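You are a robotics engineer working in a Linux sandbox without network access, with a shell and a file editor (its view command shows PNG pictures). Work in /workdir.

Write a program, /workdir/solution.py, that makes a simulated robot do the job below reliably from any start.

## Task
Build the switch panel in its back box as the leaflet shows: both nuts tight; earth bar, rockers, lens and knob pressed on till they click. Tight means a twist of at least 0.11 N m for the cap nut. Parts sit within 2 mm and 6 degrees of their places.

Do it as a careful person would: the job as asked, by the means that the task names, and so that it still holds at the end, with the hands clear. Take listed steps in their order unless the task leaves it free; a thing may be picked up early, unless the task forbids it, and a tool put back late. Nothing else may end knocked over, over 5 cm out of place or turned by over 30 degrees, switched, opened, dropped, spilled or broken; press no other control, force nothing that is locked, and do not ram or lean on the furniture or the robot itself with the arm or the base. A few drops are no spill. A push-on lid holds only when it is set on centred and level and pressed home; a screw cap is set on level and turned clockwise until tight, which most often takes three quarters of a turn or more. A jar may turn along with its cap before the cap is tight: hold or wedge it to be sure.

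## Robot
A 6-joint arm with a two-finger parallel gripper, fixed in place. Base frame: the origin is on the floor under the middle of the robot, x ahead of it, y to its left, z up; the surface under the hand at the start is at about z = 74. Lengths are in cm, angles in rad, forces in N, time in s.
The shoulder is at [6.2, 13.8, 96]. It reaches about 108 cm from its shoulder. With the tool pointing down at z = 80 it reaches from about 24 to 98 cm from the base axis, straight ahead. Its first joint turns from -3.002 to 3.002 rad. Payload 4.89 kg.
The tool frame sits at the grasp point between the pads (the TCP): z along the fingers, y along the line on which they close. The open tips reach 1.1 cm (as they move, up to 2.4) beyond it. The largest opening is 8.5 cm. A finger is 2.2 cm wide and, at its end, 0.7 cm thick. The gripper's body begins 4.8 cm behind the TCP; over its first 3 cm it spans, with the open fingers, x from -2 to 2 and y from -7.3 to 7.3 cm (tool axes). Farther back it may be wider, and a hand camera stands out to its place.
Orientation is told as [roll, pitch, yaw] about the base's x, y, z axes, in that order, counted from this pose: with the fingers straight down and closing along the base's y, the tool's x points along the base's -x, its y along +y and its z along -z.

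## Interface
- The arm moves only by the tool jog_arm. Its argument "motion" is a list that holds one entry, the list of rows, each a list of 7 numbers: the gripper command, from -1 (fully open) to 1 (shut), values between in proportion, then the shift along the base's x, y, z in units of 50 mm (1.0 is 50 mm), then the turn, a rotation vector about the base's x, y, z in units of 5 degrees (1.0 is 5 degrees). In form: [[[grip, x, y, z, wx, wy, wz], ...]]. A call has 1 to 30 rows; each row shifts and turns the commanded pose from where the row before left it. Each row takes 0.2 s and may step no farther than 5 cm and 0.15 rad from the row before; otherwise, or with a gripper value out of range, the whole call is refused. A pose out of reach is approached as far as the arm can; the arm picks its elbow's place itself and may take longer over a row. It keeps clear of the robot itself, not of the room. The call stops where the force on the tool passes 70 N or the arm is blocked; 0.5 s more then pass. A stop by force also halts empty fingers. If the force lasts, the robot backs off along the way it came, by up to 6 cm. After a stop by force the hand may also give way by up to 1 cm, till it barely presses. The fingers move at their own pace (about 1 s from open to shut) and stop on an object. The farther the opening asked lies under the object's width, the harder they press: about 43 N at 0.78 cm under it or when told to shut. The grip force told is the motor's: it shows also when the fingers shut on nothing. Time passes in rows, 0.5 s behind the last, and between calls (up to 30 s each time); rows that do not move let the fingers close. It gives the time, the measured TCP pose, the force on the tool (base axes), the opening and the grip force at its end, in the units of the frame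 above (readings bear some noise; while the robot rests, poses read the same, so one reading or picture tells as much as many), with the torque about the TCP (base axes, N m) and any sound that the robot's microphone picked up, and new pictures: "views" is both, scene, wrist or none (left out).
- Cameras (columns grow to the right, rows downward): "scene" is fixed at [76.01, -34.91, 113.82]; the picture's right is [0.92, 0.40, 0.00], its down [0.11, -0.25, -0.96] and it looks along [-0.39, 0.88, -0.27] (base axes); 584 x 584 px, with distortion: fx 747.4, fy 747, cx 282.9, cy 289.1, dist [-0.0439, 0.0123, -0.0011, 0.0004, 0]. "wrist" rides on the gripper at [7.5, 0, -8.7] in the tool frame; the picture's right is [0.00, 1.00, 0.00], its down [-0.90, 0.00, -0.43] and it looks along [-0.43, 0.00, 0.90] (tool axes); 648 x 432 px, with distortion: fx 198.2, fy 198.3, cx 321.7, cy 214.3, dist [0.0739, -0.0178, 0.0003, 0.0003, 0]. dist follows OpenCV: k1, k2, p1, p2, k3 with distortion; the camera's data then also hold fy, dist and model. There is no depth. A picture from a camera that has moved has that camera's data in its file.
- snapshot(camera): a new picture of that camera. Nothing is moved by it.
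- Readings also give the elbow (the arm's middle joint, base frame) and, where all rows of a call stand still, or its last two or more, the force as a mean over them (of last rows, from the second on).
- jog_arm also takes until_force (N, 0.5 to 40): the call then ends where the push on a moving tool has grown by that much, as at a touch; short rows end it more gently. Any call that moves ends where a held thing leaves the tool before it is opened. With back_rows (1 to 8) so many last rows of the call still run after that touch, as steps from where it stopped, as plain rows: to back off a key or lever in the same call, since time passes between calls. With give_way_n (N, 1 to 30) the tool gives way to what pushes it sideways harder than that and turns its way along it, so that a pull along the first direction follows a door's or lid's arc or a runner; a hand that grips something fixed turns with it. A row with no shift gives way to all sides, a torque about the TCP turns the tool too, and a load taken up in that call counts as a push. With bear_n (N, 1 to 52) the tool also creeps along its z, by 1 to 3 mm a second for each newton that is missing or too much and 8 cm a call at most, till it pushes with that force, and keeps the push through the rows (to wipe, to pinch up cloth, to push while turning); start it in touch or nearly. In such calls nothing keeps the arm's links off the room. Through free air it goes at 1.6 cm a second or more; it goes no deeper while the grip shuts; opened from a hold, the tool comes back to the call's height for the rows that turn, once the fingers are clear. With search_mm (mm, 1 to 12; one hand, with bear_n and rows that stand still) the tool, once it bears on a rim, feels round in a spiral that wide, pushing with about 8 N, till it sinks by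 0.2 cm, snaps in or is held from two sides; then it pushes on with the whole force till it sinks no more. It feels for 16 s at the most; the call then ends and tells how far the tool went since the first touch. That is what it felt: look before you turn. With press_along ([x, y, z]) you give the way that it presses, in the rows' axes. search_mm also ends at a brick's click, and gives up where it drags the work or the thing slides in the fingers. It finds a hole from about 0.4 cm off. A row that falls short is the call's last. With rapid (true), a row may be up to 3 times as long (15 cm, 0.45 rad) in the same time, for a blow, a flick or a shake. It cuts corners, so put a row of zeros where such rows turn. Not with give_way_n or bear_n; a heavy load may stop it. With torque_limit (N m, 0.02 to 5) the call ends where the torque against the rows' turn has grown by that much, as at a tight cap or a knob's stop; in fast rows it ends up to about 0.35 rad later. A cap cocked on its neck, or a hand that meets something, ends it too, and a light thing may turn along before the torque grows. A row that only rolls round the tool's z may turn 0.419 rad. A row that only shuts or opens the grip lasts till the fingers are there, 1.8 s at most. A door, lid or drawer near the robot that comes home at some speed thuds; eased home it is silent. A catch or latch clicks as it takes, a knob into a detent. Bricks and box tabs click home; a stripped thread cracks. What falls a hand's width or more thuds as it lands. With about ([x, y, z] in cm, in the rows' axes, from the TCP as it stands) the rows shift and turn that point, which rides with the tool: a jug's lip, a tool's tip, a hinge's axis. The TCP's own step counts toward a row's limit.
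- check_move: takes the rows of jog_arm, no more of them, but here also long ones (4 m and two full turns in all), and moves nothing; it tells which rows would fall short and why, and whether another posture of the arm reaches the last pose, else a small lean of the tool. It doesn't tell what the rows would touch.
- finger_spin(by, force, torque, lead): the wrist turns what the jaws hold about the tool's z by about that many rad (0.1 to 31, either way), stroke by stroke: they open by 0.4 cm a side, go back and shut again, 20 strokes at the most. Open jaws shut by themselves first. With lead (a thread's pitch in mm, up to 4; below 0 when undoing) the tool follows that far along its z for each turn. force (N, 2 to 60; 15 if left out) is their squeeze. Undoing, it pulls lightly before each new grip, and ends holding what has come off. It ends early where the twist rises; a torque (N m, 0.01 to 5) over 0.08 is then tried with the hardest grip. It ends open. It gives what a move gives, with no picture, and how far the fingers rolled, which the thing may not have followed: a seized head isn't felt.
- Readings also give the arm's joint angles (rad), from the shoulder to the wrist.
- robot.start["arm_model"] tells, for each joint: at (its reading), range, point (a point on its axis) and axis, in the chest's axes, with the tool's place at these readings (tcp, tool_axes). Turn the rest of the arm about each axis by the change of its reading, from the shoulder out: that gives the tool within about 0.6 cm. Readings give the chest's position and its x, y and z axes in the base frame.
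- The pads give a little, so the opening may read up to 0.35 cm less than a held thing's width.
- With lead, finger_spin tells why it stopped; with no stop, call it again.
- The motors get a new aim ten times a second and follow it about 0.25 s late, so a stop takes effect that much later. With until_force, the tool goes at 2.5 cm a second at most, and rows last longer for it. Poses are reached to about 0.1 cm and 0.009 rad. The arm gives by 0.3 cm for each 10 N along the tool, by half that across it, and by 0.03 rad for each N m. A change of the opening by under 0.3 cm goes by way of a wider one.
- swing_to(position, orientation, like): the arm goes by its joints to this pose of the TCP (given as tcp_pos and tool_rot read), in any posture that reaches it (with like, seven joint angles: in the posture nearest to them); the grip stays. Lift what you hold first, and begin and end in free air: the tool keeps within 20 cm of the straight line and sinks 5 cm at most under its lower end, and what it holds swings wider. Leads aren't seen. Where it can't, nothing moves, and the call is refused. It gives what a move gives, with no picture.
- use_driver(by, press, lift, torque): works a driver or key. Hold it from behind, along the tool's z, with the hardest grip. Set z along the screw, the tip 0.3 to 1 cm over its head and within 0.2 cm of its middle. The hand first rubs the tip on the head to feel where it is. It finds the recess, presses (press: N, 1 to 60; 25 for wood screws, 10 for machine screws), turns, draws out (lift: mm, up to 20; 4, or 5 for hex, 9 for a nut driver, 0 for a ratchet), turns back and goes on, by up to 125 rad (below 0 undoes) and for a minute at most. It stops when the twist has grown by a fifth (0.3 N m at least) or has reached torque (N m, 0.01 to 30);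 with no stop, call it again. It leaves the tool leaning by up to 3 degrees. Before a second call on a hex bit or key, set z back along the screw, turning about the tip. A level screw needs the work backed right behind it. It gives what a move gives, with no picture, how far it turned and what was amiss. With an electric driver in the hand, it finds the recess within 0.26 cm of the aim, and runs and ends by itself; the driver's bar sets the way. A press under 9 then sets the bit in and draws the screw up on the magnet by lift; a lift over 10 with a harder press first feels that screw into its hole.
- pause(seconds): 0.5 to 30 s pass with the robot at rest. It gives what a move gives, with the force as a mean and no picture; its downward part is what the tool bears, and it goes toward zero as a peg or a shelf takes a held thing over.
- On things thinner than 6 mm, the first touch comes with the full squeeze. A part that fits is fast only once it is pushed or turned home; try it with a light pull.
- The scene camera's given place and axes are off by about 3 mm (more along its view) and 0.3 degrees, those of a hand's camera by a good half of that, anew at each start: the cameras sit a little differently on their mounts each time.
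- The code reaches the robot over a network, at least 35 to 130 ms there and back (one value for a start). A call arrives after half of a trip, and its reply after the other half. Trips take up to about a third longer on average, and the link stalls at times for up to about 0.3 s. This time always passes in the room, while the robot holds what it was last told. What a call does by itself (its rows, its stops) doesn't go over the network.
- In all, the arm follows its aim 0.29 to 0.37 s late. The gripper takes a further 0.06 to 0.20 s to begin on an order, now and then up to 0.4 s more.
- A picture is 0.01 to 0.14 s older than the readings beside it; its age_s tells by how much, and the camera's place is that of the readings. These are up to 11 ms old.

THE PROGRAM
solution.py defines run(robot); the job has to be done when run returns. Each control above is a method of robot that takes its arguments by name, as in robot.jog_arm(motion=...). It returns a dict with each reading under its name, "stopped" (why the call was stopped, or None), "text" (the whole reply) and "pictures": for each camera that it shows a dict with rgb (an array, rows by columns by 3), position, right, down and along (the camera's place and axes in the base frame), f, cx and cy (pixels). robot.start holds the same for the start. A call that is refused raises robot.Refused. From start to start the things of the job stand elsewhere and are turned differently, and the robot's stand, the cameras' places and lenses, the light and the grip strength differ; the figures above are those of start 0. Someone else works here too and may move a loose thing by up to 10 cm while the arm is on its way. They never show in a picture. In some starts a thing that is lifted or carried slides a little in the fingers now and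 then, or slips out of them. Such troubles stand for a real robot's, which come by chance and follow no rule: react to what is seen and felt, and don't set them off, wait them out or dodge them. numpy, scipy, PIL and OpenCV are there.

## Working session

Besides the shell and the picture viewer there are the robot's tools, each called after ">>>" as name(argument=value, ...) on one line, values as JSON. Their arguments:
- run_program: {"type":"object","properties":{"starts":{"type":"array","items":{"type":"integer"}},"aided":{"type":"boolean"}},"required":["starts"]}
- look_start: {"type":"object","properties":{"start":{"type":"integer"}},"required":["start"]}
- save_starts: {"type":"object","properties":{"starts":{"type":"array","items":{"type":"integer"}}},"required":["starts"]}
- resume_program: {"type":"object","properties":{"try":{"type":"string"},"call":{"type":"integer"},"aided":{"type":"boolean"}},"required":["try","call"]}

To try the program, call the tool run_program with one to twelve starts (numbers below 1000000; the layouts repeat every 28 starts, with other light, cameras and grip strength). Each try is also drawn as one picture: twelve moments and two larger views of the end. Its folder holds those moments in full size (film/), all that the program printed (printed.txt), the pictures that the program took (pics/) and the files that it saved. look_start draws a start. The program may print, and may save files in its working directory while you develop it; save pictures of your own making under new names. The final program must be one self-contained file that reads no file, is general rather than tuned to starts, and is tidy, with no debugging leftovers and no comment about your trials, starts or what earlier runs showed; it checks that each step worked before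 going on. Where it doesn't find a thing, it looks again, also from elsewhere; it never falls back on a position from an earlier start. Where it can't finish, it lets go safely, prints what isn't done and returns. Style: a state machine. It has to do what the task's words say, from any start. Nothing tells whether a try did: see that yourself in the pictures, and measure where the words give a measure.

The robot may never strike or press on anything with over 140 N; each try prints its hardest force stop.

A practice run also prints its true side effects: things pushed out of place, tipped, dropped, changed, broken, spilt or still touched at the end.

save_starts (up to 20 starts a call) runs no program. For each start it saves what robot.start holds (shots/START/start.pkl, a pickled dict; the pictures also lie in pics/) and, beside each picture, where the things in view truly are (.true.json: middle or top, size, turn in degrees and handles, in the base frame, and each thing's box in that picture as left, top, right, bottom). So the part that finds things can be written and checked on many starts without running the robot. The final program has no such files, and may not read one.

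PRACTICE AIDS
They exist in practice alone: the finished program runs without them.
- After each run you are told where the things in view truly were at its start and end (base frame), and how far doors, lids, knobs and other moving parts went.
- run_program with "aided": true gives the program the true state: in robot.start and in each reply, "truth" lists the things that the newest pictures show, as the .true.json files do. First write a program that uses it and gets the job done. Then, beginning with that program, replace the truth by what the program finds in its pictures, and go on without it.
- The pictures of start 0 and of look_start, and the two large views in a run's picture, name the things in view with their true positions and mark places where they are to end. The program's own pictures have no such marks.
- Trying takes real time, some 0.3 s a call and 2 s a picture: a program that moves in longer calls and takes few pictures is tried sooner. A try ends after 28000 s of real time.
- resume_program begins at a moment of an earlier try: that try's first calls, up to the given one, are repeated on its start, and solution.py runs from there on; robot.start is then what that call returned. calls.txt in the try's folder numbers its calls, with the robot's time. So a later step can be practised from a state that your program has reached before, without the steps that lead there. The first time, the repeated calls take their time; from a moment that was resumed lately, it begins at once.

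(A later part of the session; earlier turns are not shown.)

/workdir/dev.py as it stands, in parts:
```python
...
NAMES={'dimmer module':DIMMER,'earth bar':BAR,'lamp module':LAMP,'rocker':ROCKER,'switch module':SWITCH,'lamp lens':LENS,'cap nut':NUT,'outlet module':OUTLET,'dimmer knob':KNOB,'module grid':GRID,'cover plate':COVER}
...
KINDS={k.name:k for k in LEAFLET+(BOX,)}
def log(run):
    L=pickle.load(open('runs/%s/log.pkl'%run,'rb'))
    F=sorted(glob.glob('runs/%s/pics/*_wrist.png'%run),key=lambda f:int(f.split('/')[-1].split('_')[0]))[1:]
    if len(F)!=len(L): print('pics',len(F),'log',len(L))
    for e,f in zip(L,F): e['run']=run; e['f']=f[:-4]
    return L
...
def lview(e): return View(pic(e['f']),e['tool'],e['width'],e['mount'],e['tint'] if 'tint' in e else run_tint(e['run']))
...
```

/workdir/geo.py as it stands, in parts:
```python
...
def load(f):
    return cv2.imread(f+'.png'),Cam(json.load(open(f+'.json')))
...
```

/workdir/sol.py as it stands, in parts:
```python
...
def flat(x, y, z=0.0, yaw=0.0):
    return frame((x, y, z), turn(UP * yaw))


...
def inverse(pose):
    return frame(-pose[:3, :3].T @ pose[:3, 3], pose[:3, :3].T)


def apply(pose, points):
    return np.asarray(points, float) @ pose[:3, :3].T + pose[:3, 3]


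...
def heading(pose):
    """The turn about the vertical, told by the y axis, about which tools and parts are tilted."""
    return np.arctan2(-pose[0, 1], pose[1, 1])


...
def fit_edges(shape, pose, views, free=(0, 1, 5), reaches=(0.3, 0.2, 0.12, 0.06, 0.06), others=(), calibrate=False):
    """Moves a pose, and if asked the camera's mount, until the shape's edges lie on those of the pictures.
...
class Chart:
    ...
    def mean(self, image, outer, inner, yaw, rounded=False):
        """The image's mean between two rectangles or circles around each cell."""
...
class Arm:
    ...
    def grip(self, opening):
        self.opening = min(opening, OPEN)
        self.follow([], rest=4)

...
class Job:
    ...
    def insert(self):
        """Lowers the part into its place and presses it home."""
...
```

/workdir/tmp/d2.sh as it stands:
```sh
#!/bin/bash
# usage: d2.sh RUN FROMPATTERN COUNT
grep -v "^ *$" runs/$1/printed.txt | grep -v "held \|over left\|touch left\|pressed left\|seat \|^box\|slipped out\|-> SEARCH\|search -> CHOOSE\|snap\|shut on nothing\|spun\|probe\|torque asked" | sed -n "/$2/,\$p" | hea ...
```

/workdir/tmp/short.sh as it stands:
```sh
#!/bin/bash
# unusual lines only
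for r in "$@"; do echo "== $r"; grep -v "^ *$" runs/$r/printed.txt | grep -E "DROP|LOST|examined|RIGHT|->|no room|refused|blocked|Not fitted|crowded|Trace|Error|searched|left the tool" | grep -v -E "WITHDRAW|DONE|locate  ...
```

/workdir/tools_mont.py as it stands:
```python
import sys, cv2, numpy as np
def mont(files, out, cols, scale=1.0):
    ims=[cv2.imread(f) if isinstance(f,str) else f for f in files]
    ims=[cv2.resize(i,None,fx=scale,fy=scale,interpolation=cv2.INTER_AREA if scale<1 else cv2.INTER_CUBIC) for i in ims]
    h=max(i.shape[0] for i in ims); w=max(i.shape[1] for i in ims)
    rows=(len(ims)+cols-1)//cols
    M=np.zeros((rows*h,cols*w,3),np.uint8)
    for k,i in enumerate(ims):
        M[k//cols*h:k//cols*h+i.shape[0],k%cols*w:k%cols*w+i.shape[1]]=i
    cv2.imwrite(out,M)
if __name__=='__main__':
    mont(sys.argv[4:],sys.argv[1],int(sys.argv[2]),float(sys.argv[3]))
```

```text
truly, at the start (base frame, cm): module grid middle [42.5, 53.7, 74.4], turned -51.0 degrees; lamp module middle [40.0, 97.0, 76.1], turned -125.0 degrees; switch module middle [25.4, 60.8, 75.7], turned -65.0 degrees; switch module middle [16.2, 80.4, 75.7], turned 139.0 degrees; switch module middle [39.6, 86.6, 75.7], turned -158.0 degrees; dimmer module middle [24.8, 74.6, 76.2], turned 175.0 degrees; outlet module middle [19.5, 89.6, 75.7], turned -163.0 degrees; cover plate middle [53.0, 71.2, 74.4], turned -49.0 degrees; earth bar middle [61.3, 52.5, 74.7], turned -97.0 degrees; cap nut middle [38.5, 45.2, 74.8], turned 169.0 degrees; cap nut middle [47.7, 36.6, 74.8], turned -59.0 degrees; rocker middle [78.5, 52.3, 74.7], turned -142.0 degrees; rocker middle [53.3, 43.7, 74.7], turned 40.0 degrees; rocker middle [66.7, 60.2, 74.7], turned -140.0 degrees; lamp lens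 middle [55.6, 38.6, 74.6], turned 4.0 degrees; dimmer knob middle [28.8, 56.5, 74.7], turned 72.0 degrees
truly, at the end (base frame, cm): module grid middle [46.4, 64.7, 78.4], turned -45.0 degrees; lamp module middle [41.8, 69.3, 78.8], turned -45.0 degrees; switch module middle [45.5, 65.6, 78.4], turned -45.0 degrees; switch module middle [43.6, 67.5, 78.4], turned 135.0 degrees; switch module middle [47.4, 63.8, 78.4], turned -45.0 degrees; dimmer module middle [49.2, 62.0, 78.9], turned -45.0 degrees; outlet module middle [51.0, 60.1, 78.4], turned 135.0 degrees; cover plate middle [46.4, 64.8, 79.2], turned 135.0 degrees; cap nut middle [39.6, 71.5, 80.4], turned -124.0 degrees; cap nut middle [53.2, 57.9, 80.4], turned -153.0 degrees; rocker middle [43.6, 67.5, 80.4], turned -45.0 degrees; rocker middle [45.5, 65.6, 80.4], turned 135.0 degrees; rocker middle [47.4, 63.8, 80.4], turned -45.0 degrees; lamp lens middle [41.8, 69.3, 80.8], turned 109.0 degrees; dimmer knob middle [49.2, 62.0, 80.9], turned 148.0 degrees; back box middle [46.4, 64.7, 77.4], turned -45.0 degrees
 [418] choose -> WITHDRAW
  [420] withdraw -> DONE
The panel is built.
                                                                                                                                                                                                                                                                                                                                                                                                                                                                                                                                                                                                                                                                                                                                                                                                                                                                                                                                                                                                                                                                                                                                                                                                                                                                           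                                                                                                                                                                                                                                                                                                                                                                                                                                                                                                                                                                                                                                                                                                                                                                                                                                                                                                                                                                                                                                                                                                                                                                                                                     
calls 420 real 1743 cpu 124

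start 104: the program ran to its end; ended at 1108 s after 384 calls; force stops 0; side effects: none; picture: runs/021_start104/film.png
truly, at the start (base frame, cm): module grid middle [35.2, 52.1, 74.4], turned -45.0 degrees; lamp module middle [59.1, 49.6, 76.1], turned 61.0 degrees; switch module middle [34.5, 91.2, 75.7], turned -35.0 degrees; switch module middle [28.3, 66.2, 75.7], turned -135.0 degrees; switch module middle [15.2, 78.4, 75.7], turned -29.0 degrees; dimmer module middle [16.5, 70.5, 76.2], turned -75.0 degrees; outlet module middle [28.6, 78.3, 75.7], turned 167.0 degrees; cover plate middle [44.2, 74.7, 74.4], turned -46.0 degrees; earth bar middle [62.2, 55.9, 74.7], turned -69.0 degrees; cap nut middle [31.9, 46.8, 74.8], turned -72.0 degrees; cap nut middle [28.7, 50.2, 74.8], turned -4.0 degrees; rocker middle [55.9, 27.3, 74.7], turned -131.0 degrees; rocker middle [52.4, 43.7, 74.7], turned 151.0 degrees; rocker middle [48.4, 34.9, 74.7], turned -15.0 degrees; lamp lens middle [43.7, 39.7, 74.6], turned -103.0 degrees; dimmer knob middle [62.6, 45.3, 74.7], turned 165.0 degrees
truly, at the end (base frame, cm): module grid middle [42.8, 61.2, 78.4], turned -45.0 degrees; lamp module middle [38.1, 65.8, 78.8], turned 135.0 degrees; switch module middle [43.6, 60.3, 78.4], turned -45.0 degrees; switch module middle [41.9, 62.1, 78.4], turned -45.0 degrees; switch module middle [40.0, 64.0, 78.4], turned -45.0 degrees; dimmer module middle [45.5, 58.4, 78.9], turned -45.0 degrees; outlet module middle [47.3, 56.6, 78.4], turned 135.0 degrees; cover plate middle [42.8, 61.2, 79.2], turned -45.0 degrees; cap nut middle [49.6, 54.4, 80.4], turned 178.0 degrees; cap nut middle [36.0, 68.0, 80.4], turned 25.0 degrees; rocker middle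 [43.6, 60.3, 80.4], turned -45.0 degrees; rocker middle [41.9, 62.1, 80.4], turned -45.0 degrees; rocker middle [40.0, 64.0, 80.4], turned 135.0 degrees; lamp lens middle [38.1, 65.8, 80.8], turned 2.0 degrees; dimmer knob middle [45.5, 58.4, 80.9], turned -90.0 degrees; back box middle [42.8, 61.2, 77.4], turned -45.0 degrees
 [382] choose -> WITHDRAW
  [384] withdraw -> DONE
The panel is built.
                                                                                                                                                                                                                                                                                                                                                                                                                                                                                                                                                                                                                                                                                                                                                                                                                                                                                                                                                                                                                                                                                                                                                                                                                                                                                                                                                                                                                                                                                                                                                                                                                                                                                                                                                                                                                                                                                                                                                                                                                                                                               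                                                                                                                                                                                                                                                                                                                                                                                                                 
calls 384 real 1671 cpu 118

start 105: the program ran to its end; ended at 1202 s after 424 calls; force stops 0; side effects: none; picture: runs/021_start105/film.png
truly, at the start (base frame, cm): module grid middle [37.9, 55.6, 74.4], turned 139.0 degrees; lamp module middle [42.0, 87.4, 76.1], turned 20.0 degrees; switch module middle [31.7, 86.5, 75.7], turned -32.0 degrees; switch module middle [22.5, 72.3, 75.7], turned -112.0 degrees; switch module middle [28.1, 75.7, 75.7], turned -65.0 degrees; dimmer module middle [35.9, 69.2, 76.2], turned 132.0 degrees; outlet module middle [28.1, 66.7, 75.7], turned 165.0 degrees; cover plate middle [56.6, 76.3, 74.4], turned -48.0 degrees; earth bar middle [78.1, 57.8, 74.7], turned -131.0 degrees; cap nut middle [56.4, 50.8, 74.8], turned 31.0 degrees; cap nut middle [62.8, 51.0, 74.8], turned 127.0 degrees; rocker middle [64.6, 40.0, 74.7], turned 137.0 degrees; rocker middle [60.5, 45.5, 74.7], turned 19.0 degrees; rocker middle [51.4, 45.4, 74.7], turned -80.0 degrees; lamp lens middle [67.2, 44.5, 74.6], turned -175.0 degrees; dimmer knob middle [66.1, 58.0, 74.7], turned -151.0 degrees
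truly, at the end (base frame, cm): module grid middle [49.9, 68.2, 78.4], turned -45.0 degrees; lamp module middle [45.3, 72.8, 78.8], turned 135.0 degrees; switch module middle [48.9, 69.1, 78.4], turned -45.0 degrees; switch module middle [50.8, 67.3, 78.4], turned -45.0 degrees; switch module middle [47.2, 71.0, 78.4], turned -45.0 degrees; dimmer module middle [52.6, 65.4, 78.9], turned -45.0 degrees; outlet module middle [54.4, 63.6, 78.4], turned 135.0 degrees; cover plate middle [49.9, 68.2, 79.2], turned -45.0 degrees; cap nut middle [43.1, 75.0, 80.4], turned 121.0 degrees; cap nut middle [56.6, 61.4, 80.4], turned -6.0 degrees; rocker middle [47.2, 71.0, 80.4], turned -45.0 degrees; rocker middle [50.8, 67.3, 80.4], turned 135.0 degrees; rocker middle [48.9, 69.1, 80.4], turned -45.0 degrees; lamp lens middle [45.3, 72.8, 80.8], turned -69.0 degrees; dimmer knob middle [52.6, 65.4, 80.9], turned -47.0 degrees; back box middle [49.9, 68.2, 77.4], turned -45.0 degrees
 [422] choose -> WITHDRAW
  [424] withdraw -> DONE
The panel is built.
                                                                                                                                                                                                                                                                                                                                                                                                                                                                                                                                                                                                                                                                                                                                                                                                                                                                                                                                                                                                                                                                                                                                                                                                                                                                                                                                                                                         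                                                                                                                                                                                                                                                                                                                                                                                                                                                                                                                                                                                                                                                                                                                                                                                                                                                                                                                                                                                                                                                                                                       
calls 424 real 1804 cpu 125

start 106: the program ran to its end; ended at 1661 s after 583 calls; force stops 0; side effects: none; picture: runs/021_start106/film.png
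truly, at the start (base frame, cm): module grid middle [44.4, -43.6, 74.4], turned -137.0 degrees; lamp module middle [61.8, -30.7, 76.1], turned 150.0 degrees; switch module middle [57.9, -42.4, 75.7], turned 102.0 degrees; switch module middle [78.3, -48.3, 75.7], turned -79.0 degrees; switch module middle [68.8, -44.7, 75.7], turned -172.0 degrees; dimmer module middle [56.8, -27.3, 76.2], turned -92.0 degrees; outlet module middle [38.3, -39.6, 75.7], turned 168.0 degrees; cover plate middle [57.1, -60.1, 74.4], turned -134.0 degrees; earth bar middle [25.0, -77.3, 74.7], turned -54.0 degrees; cap nut middle [51.1, -30.8, 74.8], turned -150.0 degrees; cap nut middle [36.9, -87.7, 74.8], turned -119.0 degrees; rocker middle [36.4, -75.1, 74.7], turned -20.0 degrees; rocker middle [39.0, -82.5, 74.7], turned -28.0 degrees; rocker middle [15.5, -76.0, 74.7], turned -103.0 degrees; lamp lens middle [25.4, -65.0, 74.6], turned -77.0 degrees; dimmer knob middle [29.5, -74.1, 74.7], turned 39.0 degrees
truly, at the end (base frame, cm): module grid middle [47.1, -56.9, 78.4], turned -135.0 degrees; lamp module middle [51.7, -52.3, 78.8], turned 45.0 degrees; switch module middle [46.2, -57.8, 78.4], turned 45.0 degrees; switch module middle [48.0, -55.9, 78.4], turned -135.0 degrees; switch module middle [49.8, -54.2, 78.4], turned 45.0 degrees; dimmer module middle [44.4, -59.6, 78.9], turned -135.0 degrees; outlet module middle [42.5, -61.5, 78.4], turned 45.0 degrees; cover plate middle [47.0, -57.0, 79.2], turned -135.0 degrees; cap nut middle [53.8, -50.1, 80.4], turned 105.0 degrees; cap nut middle [40.3, -63.7, 80.4], turned 144.0 degrees; rocker middle [49.8, -54.2, 80.4], turned -135.0 degrees; rocker middle [48.0, -55.9, 80.4], turned -135.0 degrees; rocker middle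 [46.2, -57.8, 80.4], turned -135.0 degrees; lamp lens middle [51.7, -52.3, 80.8], turned -122.0 degrees; dimmer knob middle [44.4, -59.6, 80.9], turned -21.0 degrees; back box middle [47.1, -56.9, 77.4], turned -135.0 degrees
 [581] choose -> WITHDRAW
  [583] withdraw -> DONE
The panel is built.
                                                                                                                                                                                                                                                                                                                                                                                                                                                                                                                                                                                                                                                                                                                                                                                                                                                                                                                                                                                                                                                                                                                                                                                                                                                                                                                                                                                                                                                                                                                                                                                                                                                                                                                                                                                                                                                                                                                                                                                                                                                                                                                                                                                      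                                                                                                                                                                                                                                                                                                          
calls 583 real 2165 cpu 157

start 107: the program ran to its end; ended at 1539 s after 548 calls; force stops 0; side effects: none; picture: runs/021_start107/film.png
truly, at the start (base frame, cm): module grid middle [34.7, 62.0, 74.4], turned -36.0 degrees; lamp module middle [46.9, 87.0, 76.1], turned 82.0 degrees; switch module middle [43.5, 65.1, 75.7], turned 43.0 degrees; switch module middle [41.4, 79.0, 75.7], turned -65.0 degrees; switch module middle [25.8, 76.1, 75.7], turned 180.0 degrees; dimmer module middle [16.1, 79.3, 76.2], turned -19.0 degrees; outlet module middle [35.2, 74.1, 75.7], turned -45.0 degrees; cover plate middle [58.6, 74.6, 74.4], turned -46.0 degrees; earth bar middle [75.5, 55.9, 74.7], turned -47.0 degrees; cap nut middle [54.0, 52.8, 74.8], turned 72.0 degrees; rocker middle [60.5, 33.9, 74.7], turned -13.0 degrees; rocker middle [66.0, 47.9, 74.7], turned -55.0 degrees; rocker middle [84.5, 47.5, 74.7], turned 165.0 degrees; lamp lens middle [66.5, 54.4, 74.6], turned 101.0 degrees; dimmer knob middle [63.4, 28.9, 74.7], turned -47.0 degrees; door lever middle [-5.9, 75.0, 102.1], turned to -0.0 degrees (shut 0.0, open 40.0)
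truly, at the end (base frame, cm): module grid middle [53.4, 64.7, 78.4], turned -45.0 degrees; lamp module middle [48.8, 69.3, 78.8], turned 135.0 degrees; switch module middle [52.5, 65.6, 78.4], turned 135.0 degrees; switch module middle [54.4, 63.8, 78.4], turned -45.0 degrees; switch module middle [50.7, 67.4, 78.4], turned -45.0 degrees; dimmer module middle [56.2, 61.9, 78.9], turned 135.0 degrees; outlet module middle [58.0, 60.1, 78.4], turned 135.0 degrees; cover plate middle [53.4, 64.7, 79.2], turned 135.0 degrees; cap nut middle [60.2, 57.9, 80.4], turned 175.0 degrees; cap nut middle [46.6, 71.5, 80.4], turned 148.0 degrees; rocker middle [54.4, 63.8, 80.4], turned -45.0 degrees; rocker middle [52.5, 65.6, 80.4], turned 135.0 degrees; rocker middle [50.7, 67.4, 80.4], turned -45.0 degrees; lamp lens middle [48.8, 69.3, 80.8], turned -109.0 degrees; dimmer knob middle [56.2, 61.9, 80.9], turned -110.0 degrees; back box middle [53.4, 64.7, 77.4], turned -45.0 degrees
truly, parts that move: door lever turns from 0 (shut) to 40 (open) degrees: -0 at the start, -0 to -0 on the way, -0 at the end
 [546] choose -> WITHDRAW
  [548] withdraw -> DONE
The panel is built.
                                                                                                                                                                                                                                                                                                                                                                                                                                                                                                                                                                                                                                                                                                                                                                                                                                                                                                                                                                                                                                                                                                                                                                                                                                                     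                                                                                                                                                                                                                                                                                                                                                                                                                                                                                                                                                                                                                                                                                                                                                                                                                                                                                                                                                                                                                                                                                                                                                                                                                                           
calls 548 real 2080 cpu 173

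start 108: the program ran to its end; ended at 1352 s after 462 calls; force stops 0; side effects: none; picture: runs/021_start108/film.png
truly, at the start (base frame, cm): module grid middle [34.1, 56.2, 74.4], turned -49.0 degrees; lamp module middle [34.9, 43.9, 76.1], turned -95.0 degrees; switch module middle [22.7, 69.7, 75.7], turned 136.0 degrees; switch module middle [21.6, 58.0, 75.7], turned 47.0 degrees; switch module middle [38.4, 76.9, 75.7], turned 159.0 degrees; dimmer module middle [27.3, 87.9, 76.2], turned -129.0 degrees; outlet module middle [11.1, 75.5, 75.7], turned 98.0 degrees; cover plate middle [51.2, 67.3, 74.4], turned -40.0 degrees; earth bar middle [58.1, 41.1, 74.7], turned 64.0 degrees; cap nut middle [47.7, 44.2, 74.8], turned -65.0 degrees; cap nut middle [42.6, 43.4, 74.8], turned -58.0 degrees; rocker middle [65.0, 45.2, 74.7], turned -40.0 degrees; rocker middle [63.0, 53.0, 74.7], turned 75.0 degrees; rocker middle [77.4, 45.4, 74.7], turned 83.0 degrees; lamp lens middle [75.2, 58.1, 74.6], turned -139.0 degrees; dimmer knob middle [52.5, 44.5, 74.7], turned -42.0 degrees
truly, at the end (base frame, cm): module grid middle [42.7, 61.2, 78.4], turned -45.0 degrees; lamp module middle [38.2, 65.8, 78.8], turned -45.0 degrees; switch module middle [41.8, 62.2, 78.4], turned 135.0 degrees; switch module middle [43.6, 60.3, 78.4], turned 135.0 degrees; switch module middle [40.0, 64.0, 78.4], turned -45.0 degrees; dimmer module middle [45.5, 58.5, 78.9], turned 135.0 degrees; outlet module middle [47.2, 56.6, 78.4], turned -46.0 degrees; cover plate middle [42.7, 61.2, 79.2], turned 135.0 degrees; cap nut middle [49.5, 54.4, 80.4], turned -161.0 degrees; cap nut middle [36.0, 68.0, 80.4], turned 30.0 degrees; rocker middle [40.0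, 64.0, 80.4], turned 135.0 degrees; rocker middle [41.8, 62.2, 80.4], turned 135.0 degrees; rocker middle [43.6, 60.3, 80.4], turned 135.0 degrees; lamp lens middle [38.2, 65.8, 80.8], turned -32.0 degrees; dimmer knob middle [45.5, 58.5, 80.9], turned -117.0 degrees; back box middle [42.8, 61.2, 77.4], turned -45.0 degrees
 [460] choose -> WITHDRAW
  [462] withdraw -> DONE
The panel is built.
                                                                                                                                                                                                                                                                                                                                                                                                                                                                                                                                                                                                                                                                                                                                                                                                                                                                                                                                                                                                                                                                                                                                                                                                                                                                                                                                                                                                                                                                                                                                                                                                                                                                                                                                                                                                                                                                                                                                                                                                                                                                                  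                                                                                                                                                                                                                                                                                                                                                                                                              
calls 462 real 1979 cpu 135

start 109: the program ran to its end; ended at 1314 s after 442 calls; force stops 0; side effects: none; picture: runs/021_start109/film.png
truly, at the start (base frame, cm): module grid middle [38.9, 53.3, 74.4], turned 162.0 degrees; lamp module middle [31.6, 71.6, 76.1], turned 117.0 degrees; switch module middle [23.7, 73.6, 75.7], turned 77.0 degrees; switch module middle [28.2, 66.1, 75.7], turned -127.0 degrees; switch module middle [20.3, 78.4, 75.7], turned 131.0 degrees; dimmer module middle [19.6, 67.8, 76.2], turned 122.0 degrees; outlet module middle [39.0, 91.0, 75.7], turned -104.0 degrees; cover plate middle [56.1, 69.7, 74.4], turned -51.0 degrees; earth bar middle [70.5, 48.7, 74.7], turned -165.0 degrees; cap nut middle [79.6, 48.9, 74.8], turned -55.0 degrees; cap nut middle [57.6, 37.7, 74.8], turned 118.0 degrees; rocker middle [79.3, 39.8, 74.7], turned -15.0 degrees; rocker middle [48.9, 41.5, 74.7], turned -130.0 degrees; rocker middle [60.6, 29.6, 74.7], turned -65.0 degrees; lamp lens middle [67.1, 34.0, 74.6], turned 159.0 degrees; dimmer knob middle [64.7, 51.4, 74.7], turned 55.0 degrees
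truly, at the end (base frame, cm): module grid middle [49.9, 61.2, 78.4], turned 135.0 degrees; lamp module middle [45.3, 65.8, 78.8], turned 135.0 degrees; switch module middle [50.8, 60.3, 78.4], turned -45.0 degrees; switch module middle [47.2, 64.0, 78.4], turned -45.0 degrees; switch module middle [48.9, 62.2, 78.4], turned 135.0 degrees; dimmer module middle [52.6, 58.5, 78.9], turned -45.0 degrees; outlet module middle [54.5, 56.6, 78.4], turned 135.0 degrees; cover plate middle [50.0, 61.2, 79.2], turned -45.0 degrees; cap nut middle [56.7, 54.4, 80.4], turned -151.0 degrees; cap nut middle [43.1, 68.0, 80.4], turned -153.0 degrees; rocker middle [48.9, 62.2, 80.4], turned 135.0 degrees; rocker middle [50.8, 60.3, 80.4], turned 135.0 degrees; rocker middle [47.2, 64.0, 80.4], turned 135.0 degrees; lamp lens middle [45.3, 65.8, 80.8], turned -82.0 degrees; dimmer knob middle [52.6, 58.5, 80.9], turned -20.0 degrees; back box middle [49.9, 61.2, 77.4], turned -45.0 degrees
 [440] choose -> WITHDRAW
  [442] withdraw -> DONE
The panel is built.
                                                                                                                                                                                                                                                                                                                                                                                                                                                                                                                                                                                                                                                                                                                                                                                                                                                                                                                                                                                                                                                                                                                                                                                                                                                                                                                                                                                      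                                                                                                                                                                                                                                                                                                                                                                                                                                                                                                                                                                                                                                                                                                                                                                                                                                                                                                                                                                                                                                                                                                          
calls 442 real 1861 cpu 158
```

```bash
cd /workdir; W=120 tmp/short.sh $(cd runs; ls -d 021_*) | grep -v "search -> CHOOSE" | head -120
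```

```text
== 021_start100
  [23] survey -> CHOOSE
   searched left -0.02 off [0.05 0.04] F[0.3, 0.6, 1.8]
== 021_start101
  [23] survey -> CHOOSE
== 021_start102
  [23] survey -> CHOOSE
  [252] approach -> SEARCH
   examined 0 0.72 moved 0.0 | true tilt 0 at [28.1  2.8  0.8] d 0.0
   searched left 0.48 off [0.14 0.01] F[-1.4, 3.1, -0.1]
== 021_start103
  [23] survey -> CHOOSE
  [171] approach -> CHOOSE
   examined 0 0.61 moved 0.0 | true tilt 0 at [-18.8 -16.4   2.2] d 0.1
== 021_start104
  [23] survey -> CHOOSE
  [83] approach -> CHOOSE
   examined 0 0.56 moved 0.0 | true tilt 0 at [-17.3 -10.9   1.7] d 0.1
== 021_start105
  [23] survey -> CHOOSE
  [59] approach -> CHOOSE
   searched left 0.03 off [ 0.08 -0.07] F[0.1, 0.7, 1.2]
   searched left 0.83 off [ 0.04 -0.04] F[-0.4, -0.1, 0.6]
  [279] insert -> PARK
   examined 0 0.71 moved 0.2 | true tilt 0 at [16.6 -4.2  0.8] d 0.1
   searched left 0.54 off [-0.08  0.18] F[-1.5, -0.8, 0.7]
== 021_start106
  [23] survey -> CHOOSE
   searched left 0.73 off [-0.06  0.11] F[0.5, -2.2, 3.6]
  [159] insert -> PARK
   examined 0 0.64 moved 0.1 | true tilt 0 at [ 3.6 -8.5  2.2] d 0.1
   [182] stopped in row 18: the held thing left the tool F[1.2, 0.1, -0.6] w0.00 []
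   LOST at [ 3.7 -3.2  7.6] from [ 3.6 -8.5  0. ]
  [183] carry -> SEARCH
   examined 148 0.50 moved 0.1 | true tilt 148 at [12.1 -9.7  2. ] d 0.2
[217] t529 dimmer @[11.9 -9.8] RIGHT w2.5 tilt -0.76 4.1
   examined 69 0.51 moved 0.1 | true tilt 69 at [ 10.2 -10.5   2.2] d 0.2
[241] t594 dimmer @[  9.9 -10.5] RIGHT w2.5 tilt -0.66 4.1
   examined 0 0.59 moved 0.1 | true tilt 0 at [  8.2 -10.9   2.2] d 0.1
   [275] stopped in row 17: the held thing left the tool F[0.1, 0.5, -0.9] w0.00 []
   LOST at [ 6.1 -6.   5.7] from [  8.2 -10.9   0. ]
  [276] carry -> SEARCH
   examined 0 0.67 moved 0.1 | true tilt 0 at [ 7.7 -9.3  2.2] d 0.1
   searched left 0.68 off [ 0.03 -0.15] F[3.3, -2.1, -0.2]
  [329] insert -> PARK
   examined 0 0.64 moved 0.1 | true tilt 0 at [ 3.8 -8.7  2.2] d 0.1
   searched left 0.01 off [ 0.1  -0.15] F[-0.3, 0.7, 1.6]
   searched left -0.03 off [ 0.06 -0.04] F[-0.1, 0.0, 1.2]
   searched left 0.51 off [ 0.12 -0.16] F[2.2, -0.9, 0.3]
== 021_start107
  [23] survey -> CHOOSE
   searched left 0.45 off [-0.23 -0.17] F[0.8, 0.1, 1.2]
  [76] insert -> PARK
   examined 0 0.61 moved 0.1 | true tilt 0 at [ 1.7 -8.5  1.7] d 0.1
   [135] stopped in row 11: the held thing left the tool F[0.5, -0.4, -0.1] w0.01 []
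   LOST at [-17.9   1.7   5.6] from [-18.6   1.7   0. ]
  [136] carry -> SEARCH
   examined 180 0.43 moved 0.0 | true tilt 180 at [-14.9  -2.2   1.7] d 0.0
   examined 180 0.45 moved 0.2 | true tilt 180 at [-19.2   2.3   1.7] d 0.2
[177] t450 switch @[-19.2   2.2] RIGHT w4.4 tilt 0.76 6.0
   examined 83 0.51 moved 0.1 | true tilt 83 at [-12.  -11.9   1.2] d 0.1
[200] t512 switch @[-12.  -11.9] RIGHT w4.4 tilt -0.80 6.0
   examined 0 0.65 moved 0.1 | true tilt 0 at [-10.3 -12.2   1.7] d 0.1
  [354] approach -> CHOOSE
   examined 0 0.77 moved 0.0 | true tilt 0 at [  6.1 -14.5   0.8] d 0.1
  [396] grasp -> CHOOSE
   examined 0 0.43 moved 0.0 | true tilt 0 at [3.7 5.2 0.8] d 0.1
   searched left 0.02 off [-0.06 -0.03] F[0.8, 0.5, 2.3]
== 021_start108
  [23] survey -> CHOOSE
   searched left 0.30 off [ 0.08 -0.15] F[-1.8, 1.7, 1.9]
  [158] insert -> PARK
   examined 0 0.46 moved 0.2 | true tilt 0 at [ 4.  -8.5  2.2] d 0.1
   searched left 0.19 off [ 0.15 -0.06] F[1.0, 0.6, 0.9]
  [208] insert -> PARK
   examined 0 0.68 moved 0.2 | true tilt 0 at [-6.4 -8.3  2.1] d 0.2
   searched left 0.46 off [-0.06  0.12] F[-1.8, -1.0, 0.8]
   searched left -0.01 off [-0.12  0.07] F[0.5, 0.3, 1.3]
   searched left -0.01 off [-0.16  0.08] F[0.1, -0.4, 1.7]
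   searched left 0.02 off [-0.16 -0.06] F[0.7, -0.9, 2.3]
   crowded 0.20
  [397] approach -> SURVEY
  [411] survey -> CHOOSE
  [421] grasp -> CHOOSE
   examined 0 0.25 moved 0.1 | true tilt 0 at [25.1 20.7  0.6] d 0.1
== 021_start109
  [23] survey -> CHOOSE
   searched left 0.43 off [ 0.12 -0.14] F[-1.2, 1.8, 0.8]
  [171] insert -> PARK
   examined 0 0.51 moved 0.1 | true tilt 0 at [ 3.9 -8.4  2.2] d 0.1
   [229] stopped in row 30: the held thing left the tool F[-0.1, -0.3, -0.5] w0.01 []
   LOST at [0.1 0.1 8.4] from [-1.7 10.4  0. ]
  [230] carry -> SEARCH
  [265] carry -> PARK
   searched left 0.00 off [0.1 0. ] F[-0.1, -1.3, 1.7]
== 021_start98
  [23] survey -> CHOOSE
  [330] approach -> SEARCH
   examined 0 0.53 moved 0.0 | true tilt 0 at [34.2 -3.1  0.7] d 0.0
== 021_start99
  [23] survey -> CHOOSE
  [139] approach -> CHOOSE
   searched left 0.01 off [-0.05  0.01] F[0.8, 0.9, 2.6]
   searched left 0.00 off [ 0.  -0.1] F[0.6, -1.4, 1.5]
   searched left 0.46 off [ 0.17 -0.03] F[-0.3, -0.3, 0.7]
   searched left 0.01 off [-0.13  0.03] F[0.1, -0.2, 1.3]
```

View /workdir/runs/021_start106/film.png

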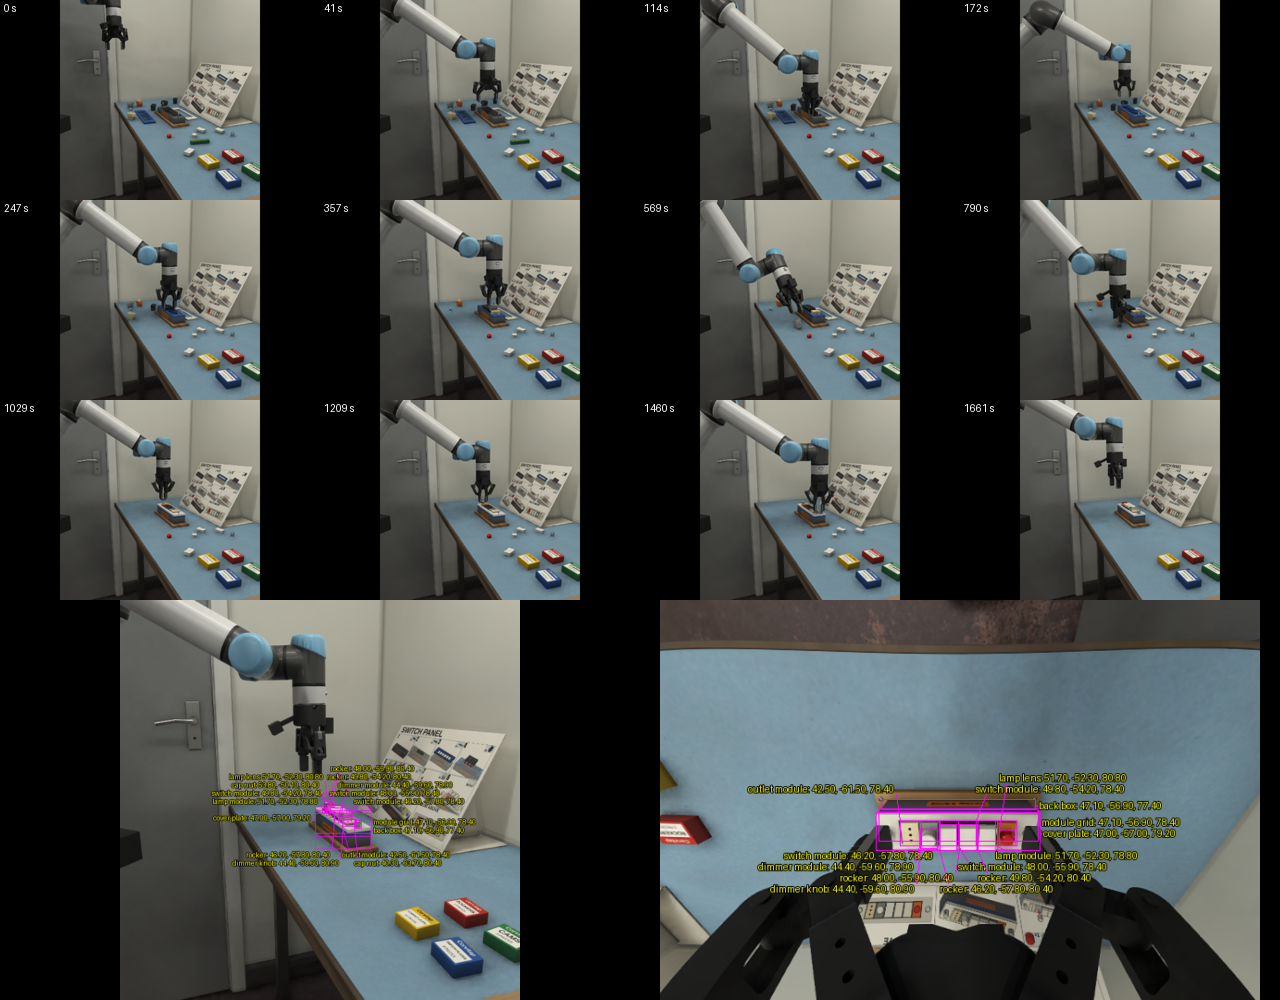

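```bash
cd /workdir; for r in 105 106 107 108 109; do echo "== $r"; grep -v "^ *$" runs/021_start$r/printed.txt | grep -B7 "insert -> PARK" | cut -c1-130; done; echo; grep -h -A2 "carry -> SEARCH" runs/021_start109/printed.txt; tmp/d2.sh 021_start109 "\[229\]" 12
```

```text
== 105
   seat [-0.02  0.02] 0.88
[263] t714 cap nut @[21.4 -3. ] fit 3.1
   held -0.20 0.41 left 2.11 off [-0.07 -0.13] F[0.2, 0.0, -0.9]
   over left 1.93 off [ 0.01 -0.04] F[-1.2, 0.1, -0.4]
   touch left 0.87 off [-0.    0.06] F[0.9, -0.2, 0.2]
   [278] stopped in row 8: it sank and bears again, or is held from two sides F[-0.4, -0.1, 0.6] w1.50 []
   searched left 0.83 off [ 0.04 -0.04] F[-0.4, -0.1, 0.6]
  [279] insert -> PARK
== 106
   seat [-0.09  0.05] 0.81
[143] t333 dimmer @[-27.8 -14. ] fit 5.4
   held -0.05 0.37 left 3.04 off [-0.07  0.04] F[0.4, 0.5, -1.0]
   over left 3.04 off [-0.07  0.04] F[0.4, 0.5, -1.0]
   touch left 0.74 off [0.01 0.05] F[-0.4, 0.5, 0.8]
   pressed left 0.73 off [0.03 0.09] F[-1.0, 1.9, 4.8]
   searched left 0.73 off [-0.06  0.11] F[0.5, -2.2, 3.6]
  [159] insert -> PARK
--
[308] t767 dimmer @[ 7.7 -9.3] fit 5.4
   held 0.23 0.41 left 3.09 off [-0.07 -0.11] F[0.6, -0.4, -0.1]
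   over left 3.07 off [ 0.03 -0.13] F[0.5, 0.6, -0.2]
   touch left 0.64 off [0.06 0.06] F[0.3, 0.3, -0.1]
   pressed left 0.63 off [0.06 0.09] F[-0.7, 2.1, 6.2]
   [328] stopped in row 8: it sank and bears again, or is held from two sides F[3.3, -2.1, -0.2] w3.80 []
   searched left 0.68 off [ 0.03 -0.15] F[3.3, -2.1, -0.2]
  [329] insert -> PARK
== 107
[60] t160 switch @[-27.6 -11.4] fit 5.4
   held -0.08 0.31 left 3.03 off [ 0.07 -0.04] F[0.3, 0.4, -0.4]
   over left 3.03 off [ 0.07 -0.04] F[0.3, 0.4, -0.4]
   touch left 0.43 off [0.06 0.01] F[0.2, 0.4, 0.7]
   pressed left 0.43 off [ 0.07 -0.  ] F[-1.0, 2.2, 5.4]
   [75] stopped in row 8: it sank and bears again, or is held from two sides F[0.8, 0.1, 1.2] w3.79 []
   searched left 0.45 off [-0.23 -0.17] F[0.8, 0.1, 1.2]
  [76] insert -> PARK
== 108
[140] t330 dimmer @[-29.8   8. ] fit 5.4
   held -0.13 0.76 left 2.97 off [ 0.17 -0.  ] F[0.1, 0.5, -1.0]
   over left 3.08 off [0.08 0.03] F[0.3, -1.1, -0.5]
   touch left 0.24 off [-0.06  0.07] F[-0.5, 0.5, 0.7]
   pressed left 0.24 off [-0.07  0.09] F[-0.1, 0.1, 4.4]
   [157] stopped in row 8: it sank and bears again, or is held from two sides F[-1.8, 1.7, 1.9] w3.82 []
   searched left 0.30 off [ 0.08 -0.15] F[-1.8, 1.7, 1.9]
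  [158] insert -> PARK
--
[190] t455 lamp @[  6.7 -17.8] fit 5.4
   held -0.12 0.62 left 3.15 off [0.03 0.05] F[0.2, 0.2, -0.5]
   over left 3.15 off [0.03 0.05] F[0.2, 0.2, -0.5]
   touch left 2.08 off [-0.08  0.02] F[0.5, 0.0, -0.2]
   pressed left 2.07 off [-0.08  0.05] F[0.4, -0.9, 6.4]
   [207] stopped in row 8: it sank and bears again, or is held from two sides F[1.0, 0.6, 0.9] w3.81 []
   searched left 0.19 off [ 0.15 -0.06] F[1.0, 0.6, 0.9]
  [208] insert -> PARK
== 109
[154] t353 dimmer @[-26.1 -16.6] fit 5.4
   held -0.14 0.40 left 3.08 off [-0.01 -0.05] F[0.3, -0.1, 0.3]
   over left 3.08 off [-0.01 -0.05] F[0.3, -0.1, 0.3]
   touch left 0.41 off [-0.05 -0.12] F[1.2, 0.2, 0.1]
   pressed left 0.40 off [-0.05 -0.1 ] F[-1.2, -0.7, 6.5]
   [170] stopped in row 8: it sank and bears again, or is held from two sides F[-1.2, 1.8, 0.8] w3.81 []
   searched left 0.43 off [ 0.12 -0.14] F[-1.2, 1.8, 0.8]
  [171] insert -> PARK

  [230] carry -> SEARCH
   lump None
  [240] search -> CHOOSE
```

```bash
cd /workdir; cat dev.py | head -80; cat > tmp/sl.py <<'EOF'
import sys; sys.path.insert(0,'.')
from dev import *
for run in sys.argv[1:]:
    run=run.split('/')[-1]
    L=log(run)
    for i,e in enumerate(L):
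        if e['state']=='carry' and e['held'] is not None:
            k=KINDS[e['part'][0]]; P=e['tool']@e['held']; c=apply(P,(0,0,k.height/2))
            T=[t for t in e['truth'] or [] if NAMES.get(t['name']) is k]
            if not T: continue
            t=min(T,key=lambda t:np.linalg.norm(t['centre']-c)); d=e['tool'][:3,:3].T@(t['centre']-c)
            if np.linalg.norm(d)>.22 or t['tilt']>2: print(run,e['n'],k.name,d.round(2),'tilt',t['tilt'])
EOF
python3 tmp/sl.py runs/021_* runs/018_*
```

```text
import json,glob,pickle,cv2,numpy as np,time
import sol
from sol import *
from tools_mont import mont
CAM_IN_TOOL=None
def pic(f):
    d=json.load(open(f+'.json')); d['rgb']=cv2.imread(f+'.png')[...,::-1].copy(); return d
def mount_nominal(s):
    st=pickle.load(open('shots/%d/start.pkl'%(s%28),'rb')); v=View(st['pictures']['wrist'])
    T=frame(st['tcp_pos'],Rotation.from_euler('xyz',st['tool_rot']).as_matrix()@HAND_DOWN); return inverse(T)@v.given
def view(f,s,width=8.5,mount=np.eye(4)):
    v=View(pic(f),None,width,mount); v.tool=v.given@inverse(mount_nominal(s)); return v
def survey_files(s): return [f[:-4] for f in sorted(glob.glob('runs/008_start%d/pics/*_wrist.png'%s))][1:]
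SS=(2,3,5,8,14,15,19,20,22,23,25,26)
NAMES={'dimmer module':DIMMER,'earth bar':BAR,'lamp module':LAMP,'rocker':ROCKER,'switch module':SWITCH,'lamp lens':LENS,'cap nut':NUT,'outlet module':OUTLET,'dimmer knob':KNOB,'module grid':GRID,'cover plate':COVER}
def things(T): return [Thing(NAMES[t['name']],flat(*t['centre'][:2],t['foot_top_z'][0],np.radians(t['yaw']))) for t in T]
def truth(s):
    out=[]
    for c in ('scene','wrist'):
        T=json.load(open('shots/%d/pics/000_%s.true.json'%(s,c))); T=T if isinstance(T,list) else T['things']
        for t in things(T):
            if not any(apart(t.pose,o.pose)<.2 for o in out): out.append(t)
    return out
PAL=dict(bench=(90,140,190),white=(255,255,255),cream=(255,240,120),grey=(130,130,130),black=(0,0,0),blue=(0,0,255),orange=(255,130,0),red=(255,0,0),green=(0,180,0),brass=(150,255,0),wood=(140,80,20))
def labels(v):
    o=sum(v.colour(n)[...,None]*np.array(c) for n,c in PAL.items())+(1-v.colour(*PAL))[...,None].clip(0)*np.array((255,0,255))
    return o[...,::-1].clip(0,255).astype(np.uint8)
def bgr(v): return v.image[...,::-1].astype(np.uint8).copy()
KINDS={k.name:k for k in LEAFLET+(BOX,)}
def log(run):
    L=pickle.load(open('runs/%s/log.pkl'%run,'rb'))
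    F=sorted(glob.glob('runs/%s/pics/*_wrist.png'%run),key=lambda f:int(f.split('/')[-1].split('_')[0]))[1:]
    if len(F)!=len(L): print('pics',len(F),'log',len(L))
    for e,f in zip(L,F): e['run']=run; e['f']=f[:-4]
    return L
TINT={}
def run_tint(run):
    if run not in TINT:
        F=sorted(glob.glob('runs/%s/pics/*_wrist.png'%run),key=lambda f:int(f.split('/')[-1].split('_')[0]))
        v=View(pic(F[1][:-4])); v.colour('bench'); TINT[run]=v.tint
    return TINT[run]
def lview(e): return View(pic(e['f']),e['tool'],e['width'],e['mount'],e['tint'] if 'tint' in e else run_tint(e['run']))
def vkind(n,i): return KINDS[n] if i is None else lying(KINDS[n])[i]
def lknown(e): return [Thing(vkind(n,i),p) for (n,p),i in zip(e['known'],e.get('lies',[None]*99))]
def lbench(L):
    S=[e for e in L if e['state']=='survey'][:6]; V=[lview(e) for e in S]; e=next(e for e in L if e['state']=='approach')
    for v in V: v.pose=v.given@L[-1]['mount']
    return Bench(L[-1]['box'],V,lknown(e)+[Thing(KINDS[e['part'][0]],e['part'][1])],[])
def crop(v,kind,pose,half=60,sc=3,text='',also=None,lab=False):
    im=cv2.resize(labels(v) if lab else (255*(bgr(v)/255.)**.75).astype(np.uint8),None,fx=sc,fy=sc,interpolation=cv2.INTER_CUBIC)
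    for ps,col in ((also,(0,255,0)),(pose,(0,0,255))):
        if ps is None: continue
        W=apply(ps,kind.shape.edges(apply(inverse(ps),v.eye))[0]); P=v.project(W[v.shows(W)])
        for q in P: cv2.circle(im,tuple(((q+.5)*sc).astype(int).tolist()),1,col,-1)
    h=half*sc; c=(v.project(apply(pose,(0,0,kind.face[2]/2)))*sc).astype(int).clip(h,np.array(im.shape[1::-1])-h); im=im[c[1]-h:c[1]+h,c[0]-h:c[0]+h].copy()
    cv2.putText(im,text,(3,14),0,.5,(0,255,255),1); return im
def dd(a,b):
    d=inverse(a)@b; return '%s %s'%(d[:3,3].round(2),np.degrees(Rotation.from_matrix(d[:3,:3]).as_rotvec()).round(1))
np.set_printoptions(suppress=True,linewidth=200)
def true_of(e,kind,near):
    T=[t for t in (e['truth'] or []) if NAMES.get(t['name']) is kind]
    return min(T,key=lambda t:np.linalg.norm(np.array(t['centre'])-near),default=None)
def tline(e,k,p):
    c=apply(p,(0,0,k.height/2)); t=true_of(e,k,c)
    if not t: return 'no truth'
    return 'true d%s yaw%+.0f tilt %s'%((p[:3,:3].T@(np.array(t['centre'])-c)).round(2),np.degrees(wrap(np.radians(t['yaw'])-heading(p),np.pi)),t['tilt'])
ON_BENCH=(0,1,5)
_B={}
def mview(e):
    if e['run'] not in _B: _B[e['run']]=lbench(log(e['run']))
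    return _B[e['run']].mark(lview(e))
021_start105 274 cap nut [0.04 0.   0.32] tilt 2
021_start106 154 dimmer [-0.03 -0.09  0.64] tilt 2
021_start106 321 dimmer [ 0.06 -0.01  0.59] tilt 1
021_start107 71 switch [0.07 0.03 0.43] tilt 0
021_start108 152 dimmer [-0.    0.05  0.27] tilt 0
021_start109 166 dimmer [-0.02 -0.03  0.48] tilt 0
018_start35 33 earth bar [0.07 0.   0.46] tilt 1
018_start35 344 rocker [-0.03  0.02  0.27] tilt 0
018_start44 216 cover [-0.   -0.06  0.27] tilt 0
018_start55 121 switch [ 0.01 -0.04  0.33] tilt 1
018_start55 200 dimmer [-0.05 -0.04  0.59] tilt 2
018_start75 373 rocker [0.09 0.01 0.27] tilt 0
```

```bash
cd /workdir; cat > tmp/sl2.py <<'EOF'
import sys; sys.path.insert(0,'.')
from dev import *
from multiprocessing import Pool
def one(run):
    run=run.split('/')[-1]; L=log(run); out=[]
    for i,e in enumerate(L):
        if e['state']=='carry' and e['held'] is not None:
            k=KINDS[e['part'][0]]; P=e['tool']@e['held']; c=apply(P,(0,0,k.height/2))
            T=[t for t in e['truth'] or [] if NAMES.get(t['name']) is k]
            if not T: continue
            t=min(T,key=lambda t:np.linalg.norm(t['centre']-c))
            v=lview(e); grip=flat(*P[:3,3],heading(e['tool'])) if k.round else P
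            if k.round: grip=P@flat(0,0,0,heading(e['tool'])-heading(P))
            d=grip[:3,:3].T@(t['centre']-c)
            fits=[fit_edges(k.shape,grip@flat(x,0,z),[v],(0,2),(0.2,0.12,0.06,0.06)) for x in (0,-.35,.35) for z in (0,-.3,-.6)]
            fits=[((inverse(grip)@p)[[0,2],3],s) for p,s in fits]
            out.append((run,e['n'],k.name,d,fits))
    return out
if __name__=='__main__':
    cv2.setNumThreads(1)
    with Pool(2) as P: R=sum(P.map(one,sys.argv[1:]),[])
    pickle.dump(R,open('tmp/sl2.pkl','wb'))
EOF
time python3 tmp/sl2.py runs/021_* runs/018_*; cat > tmp/sl3.py <<'EOF'
import pickle,numpy as np
R=pickle.load(open('tmp/sl2.pkl','rb')); np.set_printoptions(suppress=True)
by={}
for run,n,k,d,fits in R:
    p,s=max(fits,key=lambda f:f[1]-.15*np.linalg.norm(f[0])); err=p-d[[0,2]]
    by.setdefault(k,[]).append((*err,s))
    if abs(d[2])>.2 or abs(err).max()>.25: print(run,n,k,'true',d.round(2),'fit',p.round(2),'%.2f'%s,'first',fits[0][0].round(2),'%.2f'%fits[0][1])
for k,v in by.items():
    v=np.array(v); print(k,len(v),'mean',v.mean(0).round(2),'sd',v.std(0).round(2),'min s %.2f'%v[:,2].min())
EOF
python3 tmp/sl3.py
```

```text
021_start100 297 rocker true [-0.03 -0.02 -0.03] fit [-0.42 -0.28] 0.76 first [-0.12  0.18] 0.61
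021_start102 90 switch true [-0.07  0.03 -0.02] fit [ 0.21 -0.22] 0.65 first [ 0.21 -0.22] 0.65
021_start103 33 earth bar true [-0.06 -0.01  0.01] fit [ 0.14 -0.34] 0.60 first [0.01 0.05] 0.53
021_start103 158 outlet true [-0.06  0.05 -0.01] fit [ 0.26 -0.32] 0.70 first [-0.17  0.23] 0.67
021_start104 34 earth bar true [0.05 0.01 0.02] fit [ 0.18 -0.35] 0.62 first [0.06 0.04] 0.41
021_start104 102 switch true [-0.01 -0.02 -0.  ] fit [ 0.23 -0.26] 0.75 first [ 0.23 -0.26] 0.75
021_start105 91 switch true [ 0.05 -0.02  0.05] fit [ 0.3  -0.29] 0.71 first [ 0.3  -0.29] 0.71
021_start105 274 cap nut true [-0.04  0.   -0.32] fit [ 0.23 -0.65] 0.78 first [ 0.24 -0.66] 0.78
021_start106 154 dimmer true [ 0.03 -0.09 -0.64] fit [-0.09 -0.56] 0.68 first [-0.13  0.09] 0.34
021_start106 321 dimmer true [ 0.06  0.01 -0.59] fit [ 0.09 -0.64] 0.58 first [-0.22 -0.45] 0.43
021_start107 71 switch true [-0.07  0.03 -0.43] fit [-0.08 -0.41] 0.80 first [-0.42  0.61] 0.31
021_start107 518 knob true [-0.07  0.04  0.2 ] fit [0.04 0.15] 0.92 first [0.04 0.15] 0.92
021_start108 152 dimmer true [ 0.    0.05 -0.27] fit [-0.06 -0.1 ] 0.76 first [-0.06 -0.1 ] 0.76
021_start108 269 cap nut true [-0.07  0.   -0.03] fit [-0.21  0.24] 0.78 first [-0.19  0.22] 0.72
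021_start108 453 lens true [ 0.   -0.03  0.21] fit [0.04 0.08] 0.95 first [0.04 0.08] 0.95
021_start109 32 earth bar true [-0.03 -0.05  0.02] fit [ 0.1  -0.44] 0.55 first [ 0.02 -0.1 ] 0.45
021_start109 95 switch true [ 0.08  0.03 -0.02] fit [0.18 0.26] 0.61 first [0.18 0.26] 0.61
021_start109 166 dimmer true [ 0.02 -0.03 -0.48] fit [-0.03 -0.46] 0.54 first [-0.28  0.16] 0.37
021_start109 284 cover true [-0.02  0.01  0.02] fit [-0.14 -0.35] 0.64 first [0.01 0.17] 0.52
018_start35 33 earth bar true [-0.07  0.   -0.46] fit [-0.08 -0.3 ] 0.88 first [-0.12 -0.01] 0.81
018_start35 344 rocker true [ 0.03  0.02 -0.27] fit [-0.04 -0.18] 0.84 first [-0.04 -0.18] 0.84
018_start44 110 switch true [0.06 0.04 0.01] fit [-0.27 -0.38] 0.64 first [-0.27 -0.38] 0.64
018_start44 216 cover true [ 0.   -0.06 -0.27] fit [ 0.06 -0.2 ] 0.68 first [ 0.06 -0.2 ] 0.68
018_start55 121 switch true [-0.   -0.04 -0.33] fit [ 0.   -0.44] 0.80 first [-0.23  0.15] 0.49
018_start55 200 dimmer true [ 0.05 -0.04 -0.59] fit [-0.02 -0.5 ] 0.83 first [-0.44  0.51] 0.57
018_start55 323 cap nut true [ 0.01 -0.04  0.01] fit [ 0.24 -0.29] 0.75 first [ 0.24 -0.29] 0.75
018_start59 35 earth bar true [ 0.02 -0.06 -0.01] fit [-0.51  0.35] 0.72 first [0.04 0.13] 0.61
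018_start70 33 earth bar true [ 0.02 -0.   -0.06] fit [ 0.24 -0.48] 0.51 first [ 0.09 -0.03] 0.32
018_start70 51 earth bar true [-0.    0.04  0.03] fit [-0.16 -0.4 ] 0.55 first [-0.03 -0.  ] 0.33
018_start71 46 earth bar true [ 0.06  0.03 -0.06] fit [0.17 0.53] 0.82 first [0.02 0.08] 0.70
018_start75 33 earth bar true [-0.05  0.   -0.01] fit [ 0.17 -0.39] 0.59 first [ 0.07 -0.01] 0.51
018_start75 305 cap nut true [-0.11  0.03  0.02] fit [-0.41 -0.16] 0.53 first [ 0.17 -0.31] 0.50
018_start75 373 rocker true [-0.09  0.01 -0.27] fit [-0.01 -0.3 ] 0.94 first [-0.01 -0.3 ] 0.94
earth bar 25 mean [ 0.03 -0.02  0.7 ] sd [0.15 0.26 0.14] min s 0.51
grid 24 mean [0.02 0.03 0.69] sd [0.04 0.04 0.09] min s 0.50
switch 73 mean [ 0.01 -0.01  0.72] sd [0.1  0.12 0.07] min s 0.56
outlet 23 mean [-0.02  0.08  0.72] sd [0.09 0.09 0.12] min s 0.51
dimmer 28 mean [-0.02  0.06  0.77] sd [0.06 0.05 0.12] min s 0.54
lamp 23 mean [ 0.   -0.07  0.85] sd [0.05 0.04 0.08] min s 0.71
cover 24 mean [-0.01 -0.    0.72] sd [0.05 0.11 0.08] min s 0.54
cap nut 44 mean [ 0.05 -0.02  0.81] sd [0.1  0.13 0.11] min s 0.53
rocker 63 mean [-0.02  0.06  0.83] sd [0.08 0.09 0.1 ] min s 0.61
knob 21 mean [ 0.04 -0.    0.88] sd [0.06 0.05 0.08] min s 0.69
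lens 21 mean [ 0.06 -0.06  0.83] sd [0.07 0.06 0.1 ] min s 0.62
real	0m50.064s
user	1m29.320s
sys	0m0.710s
```

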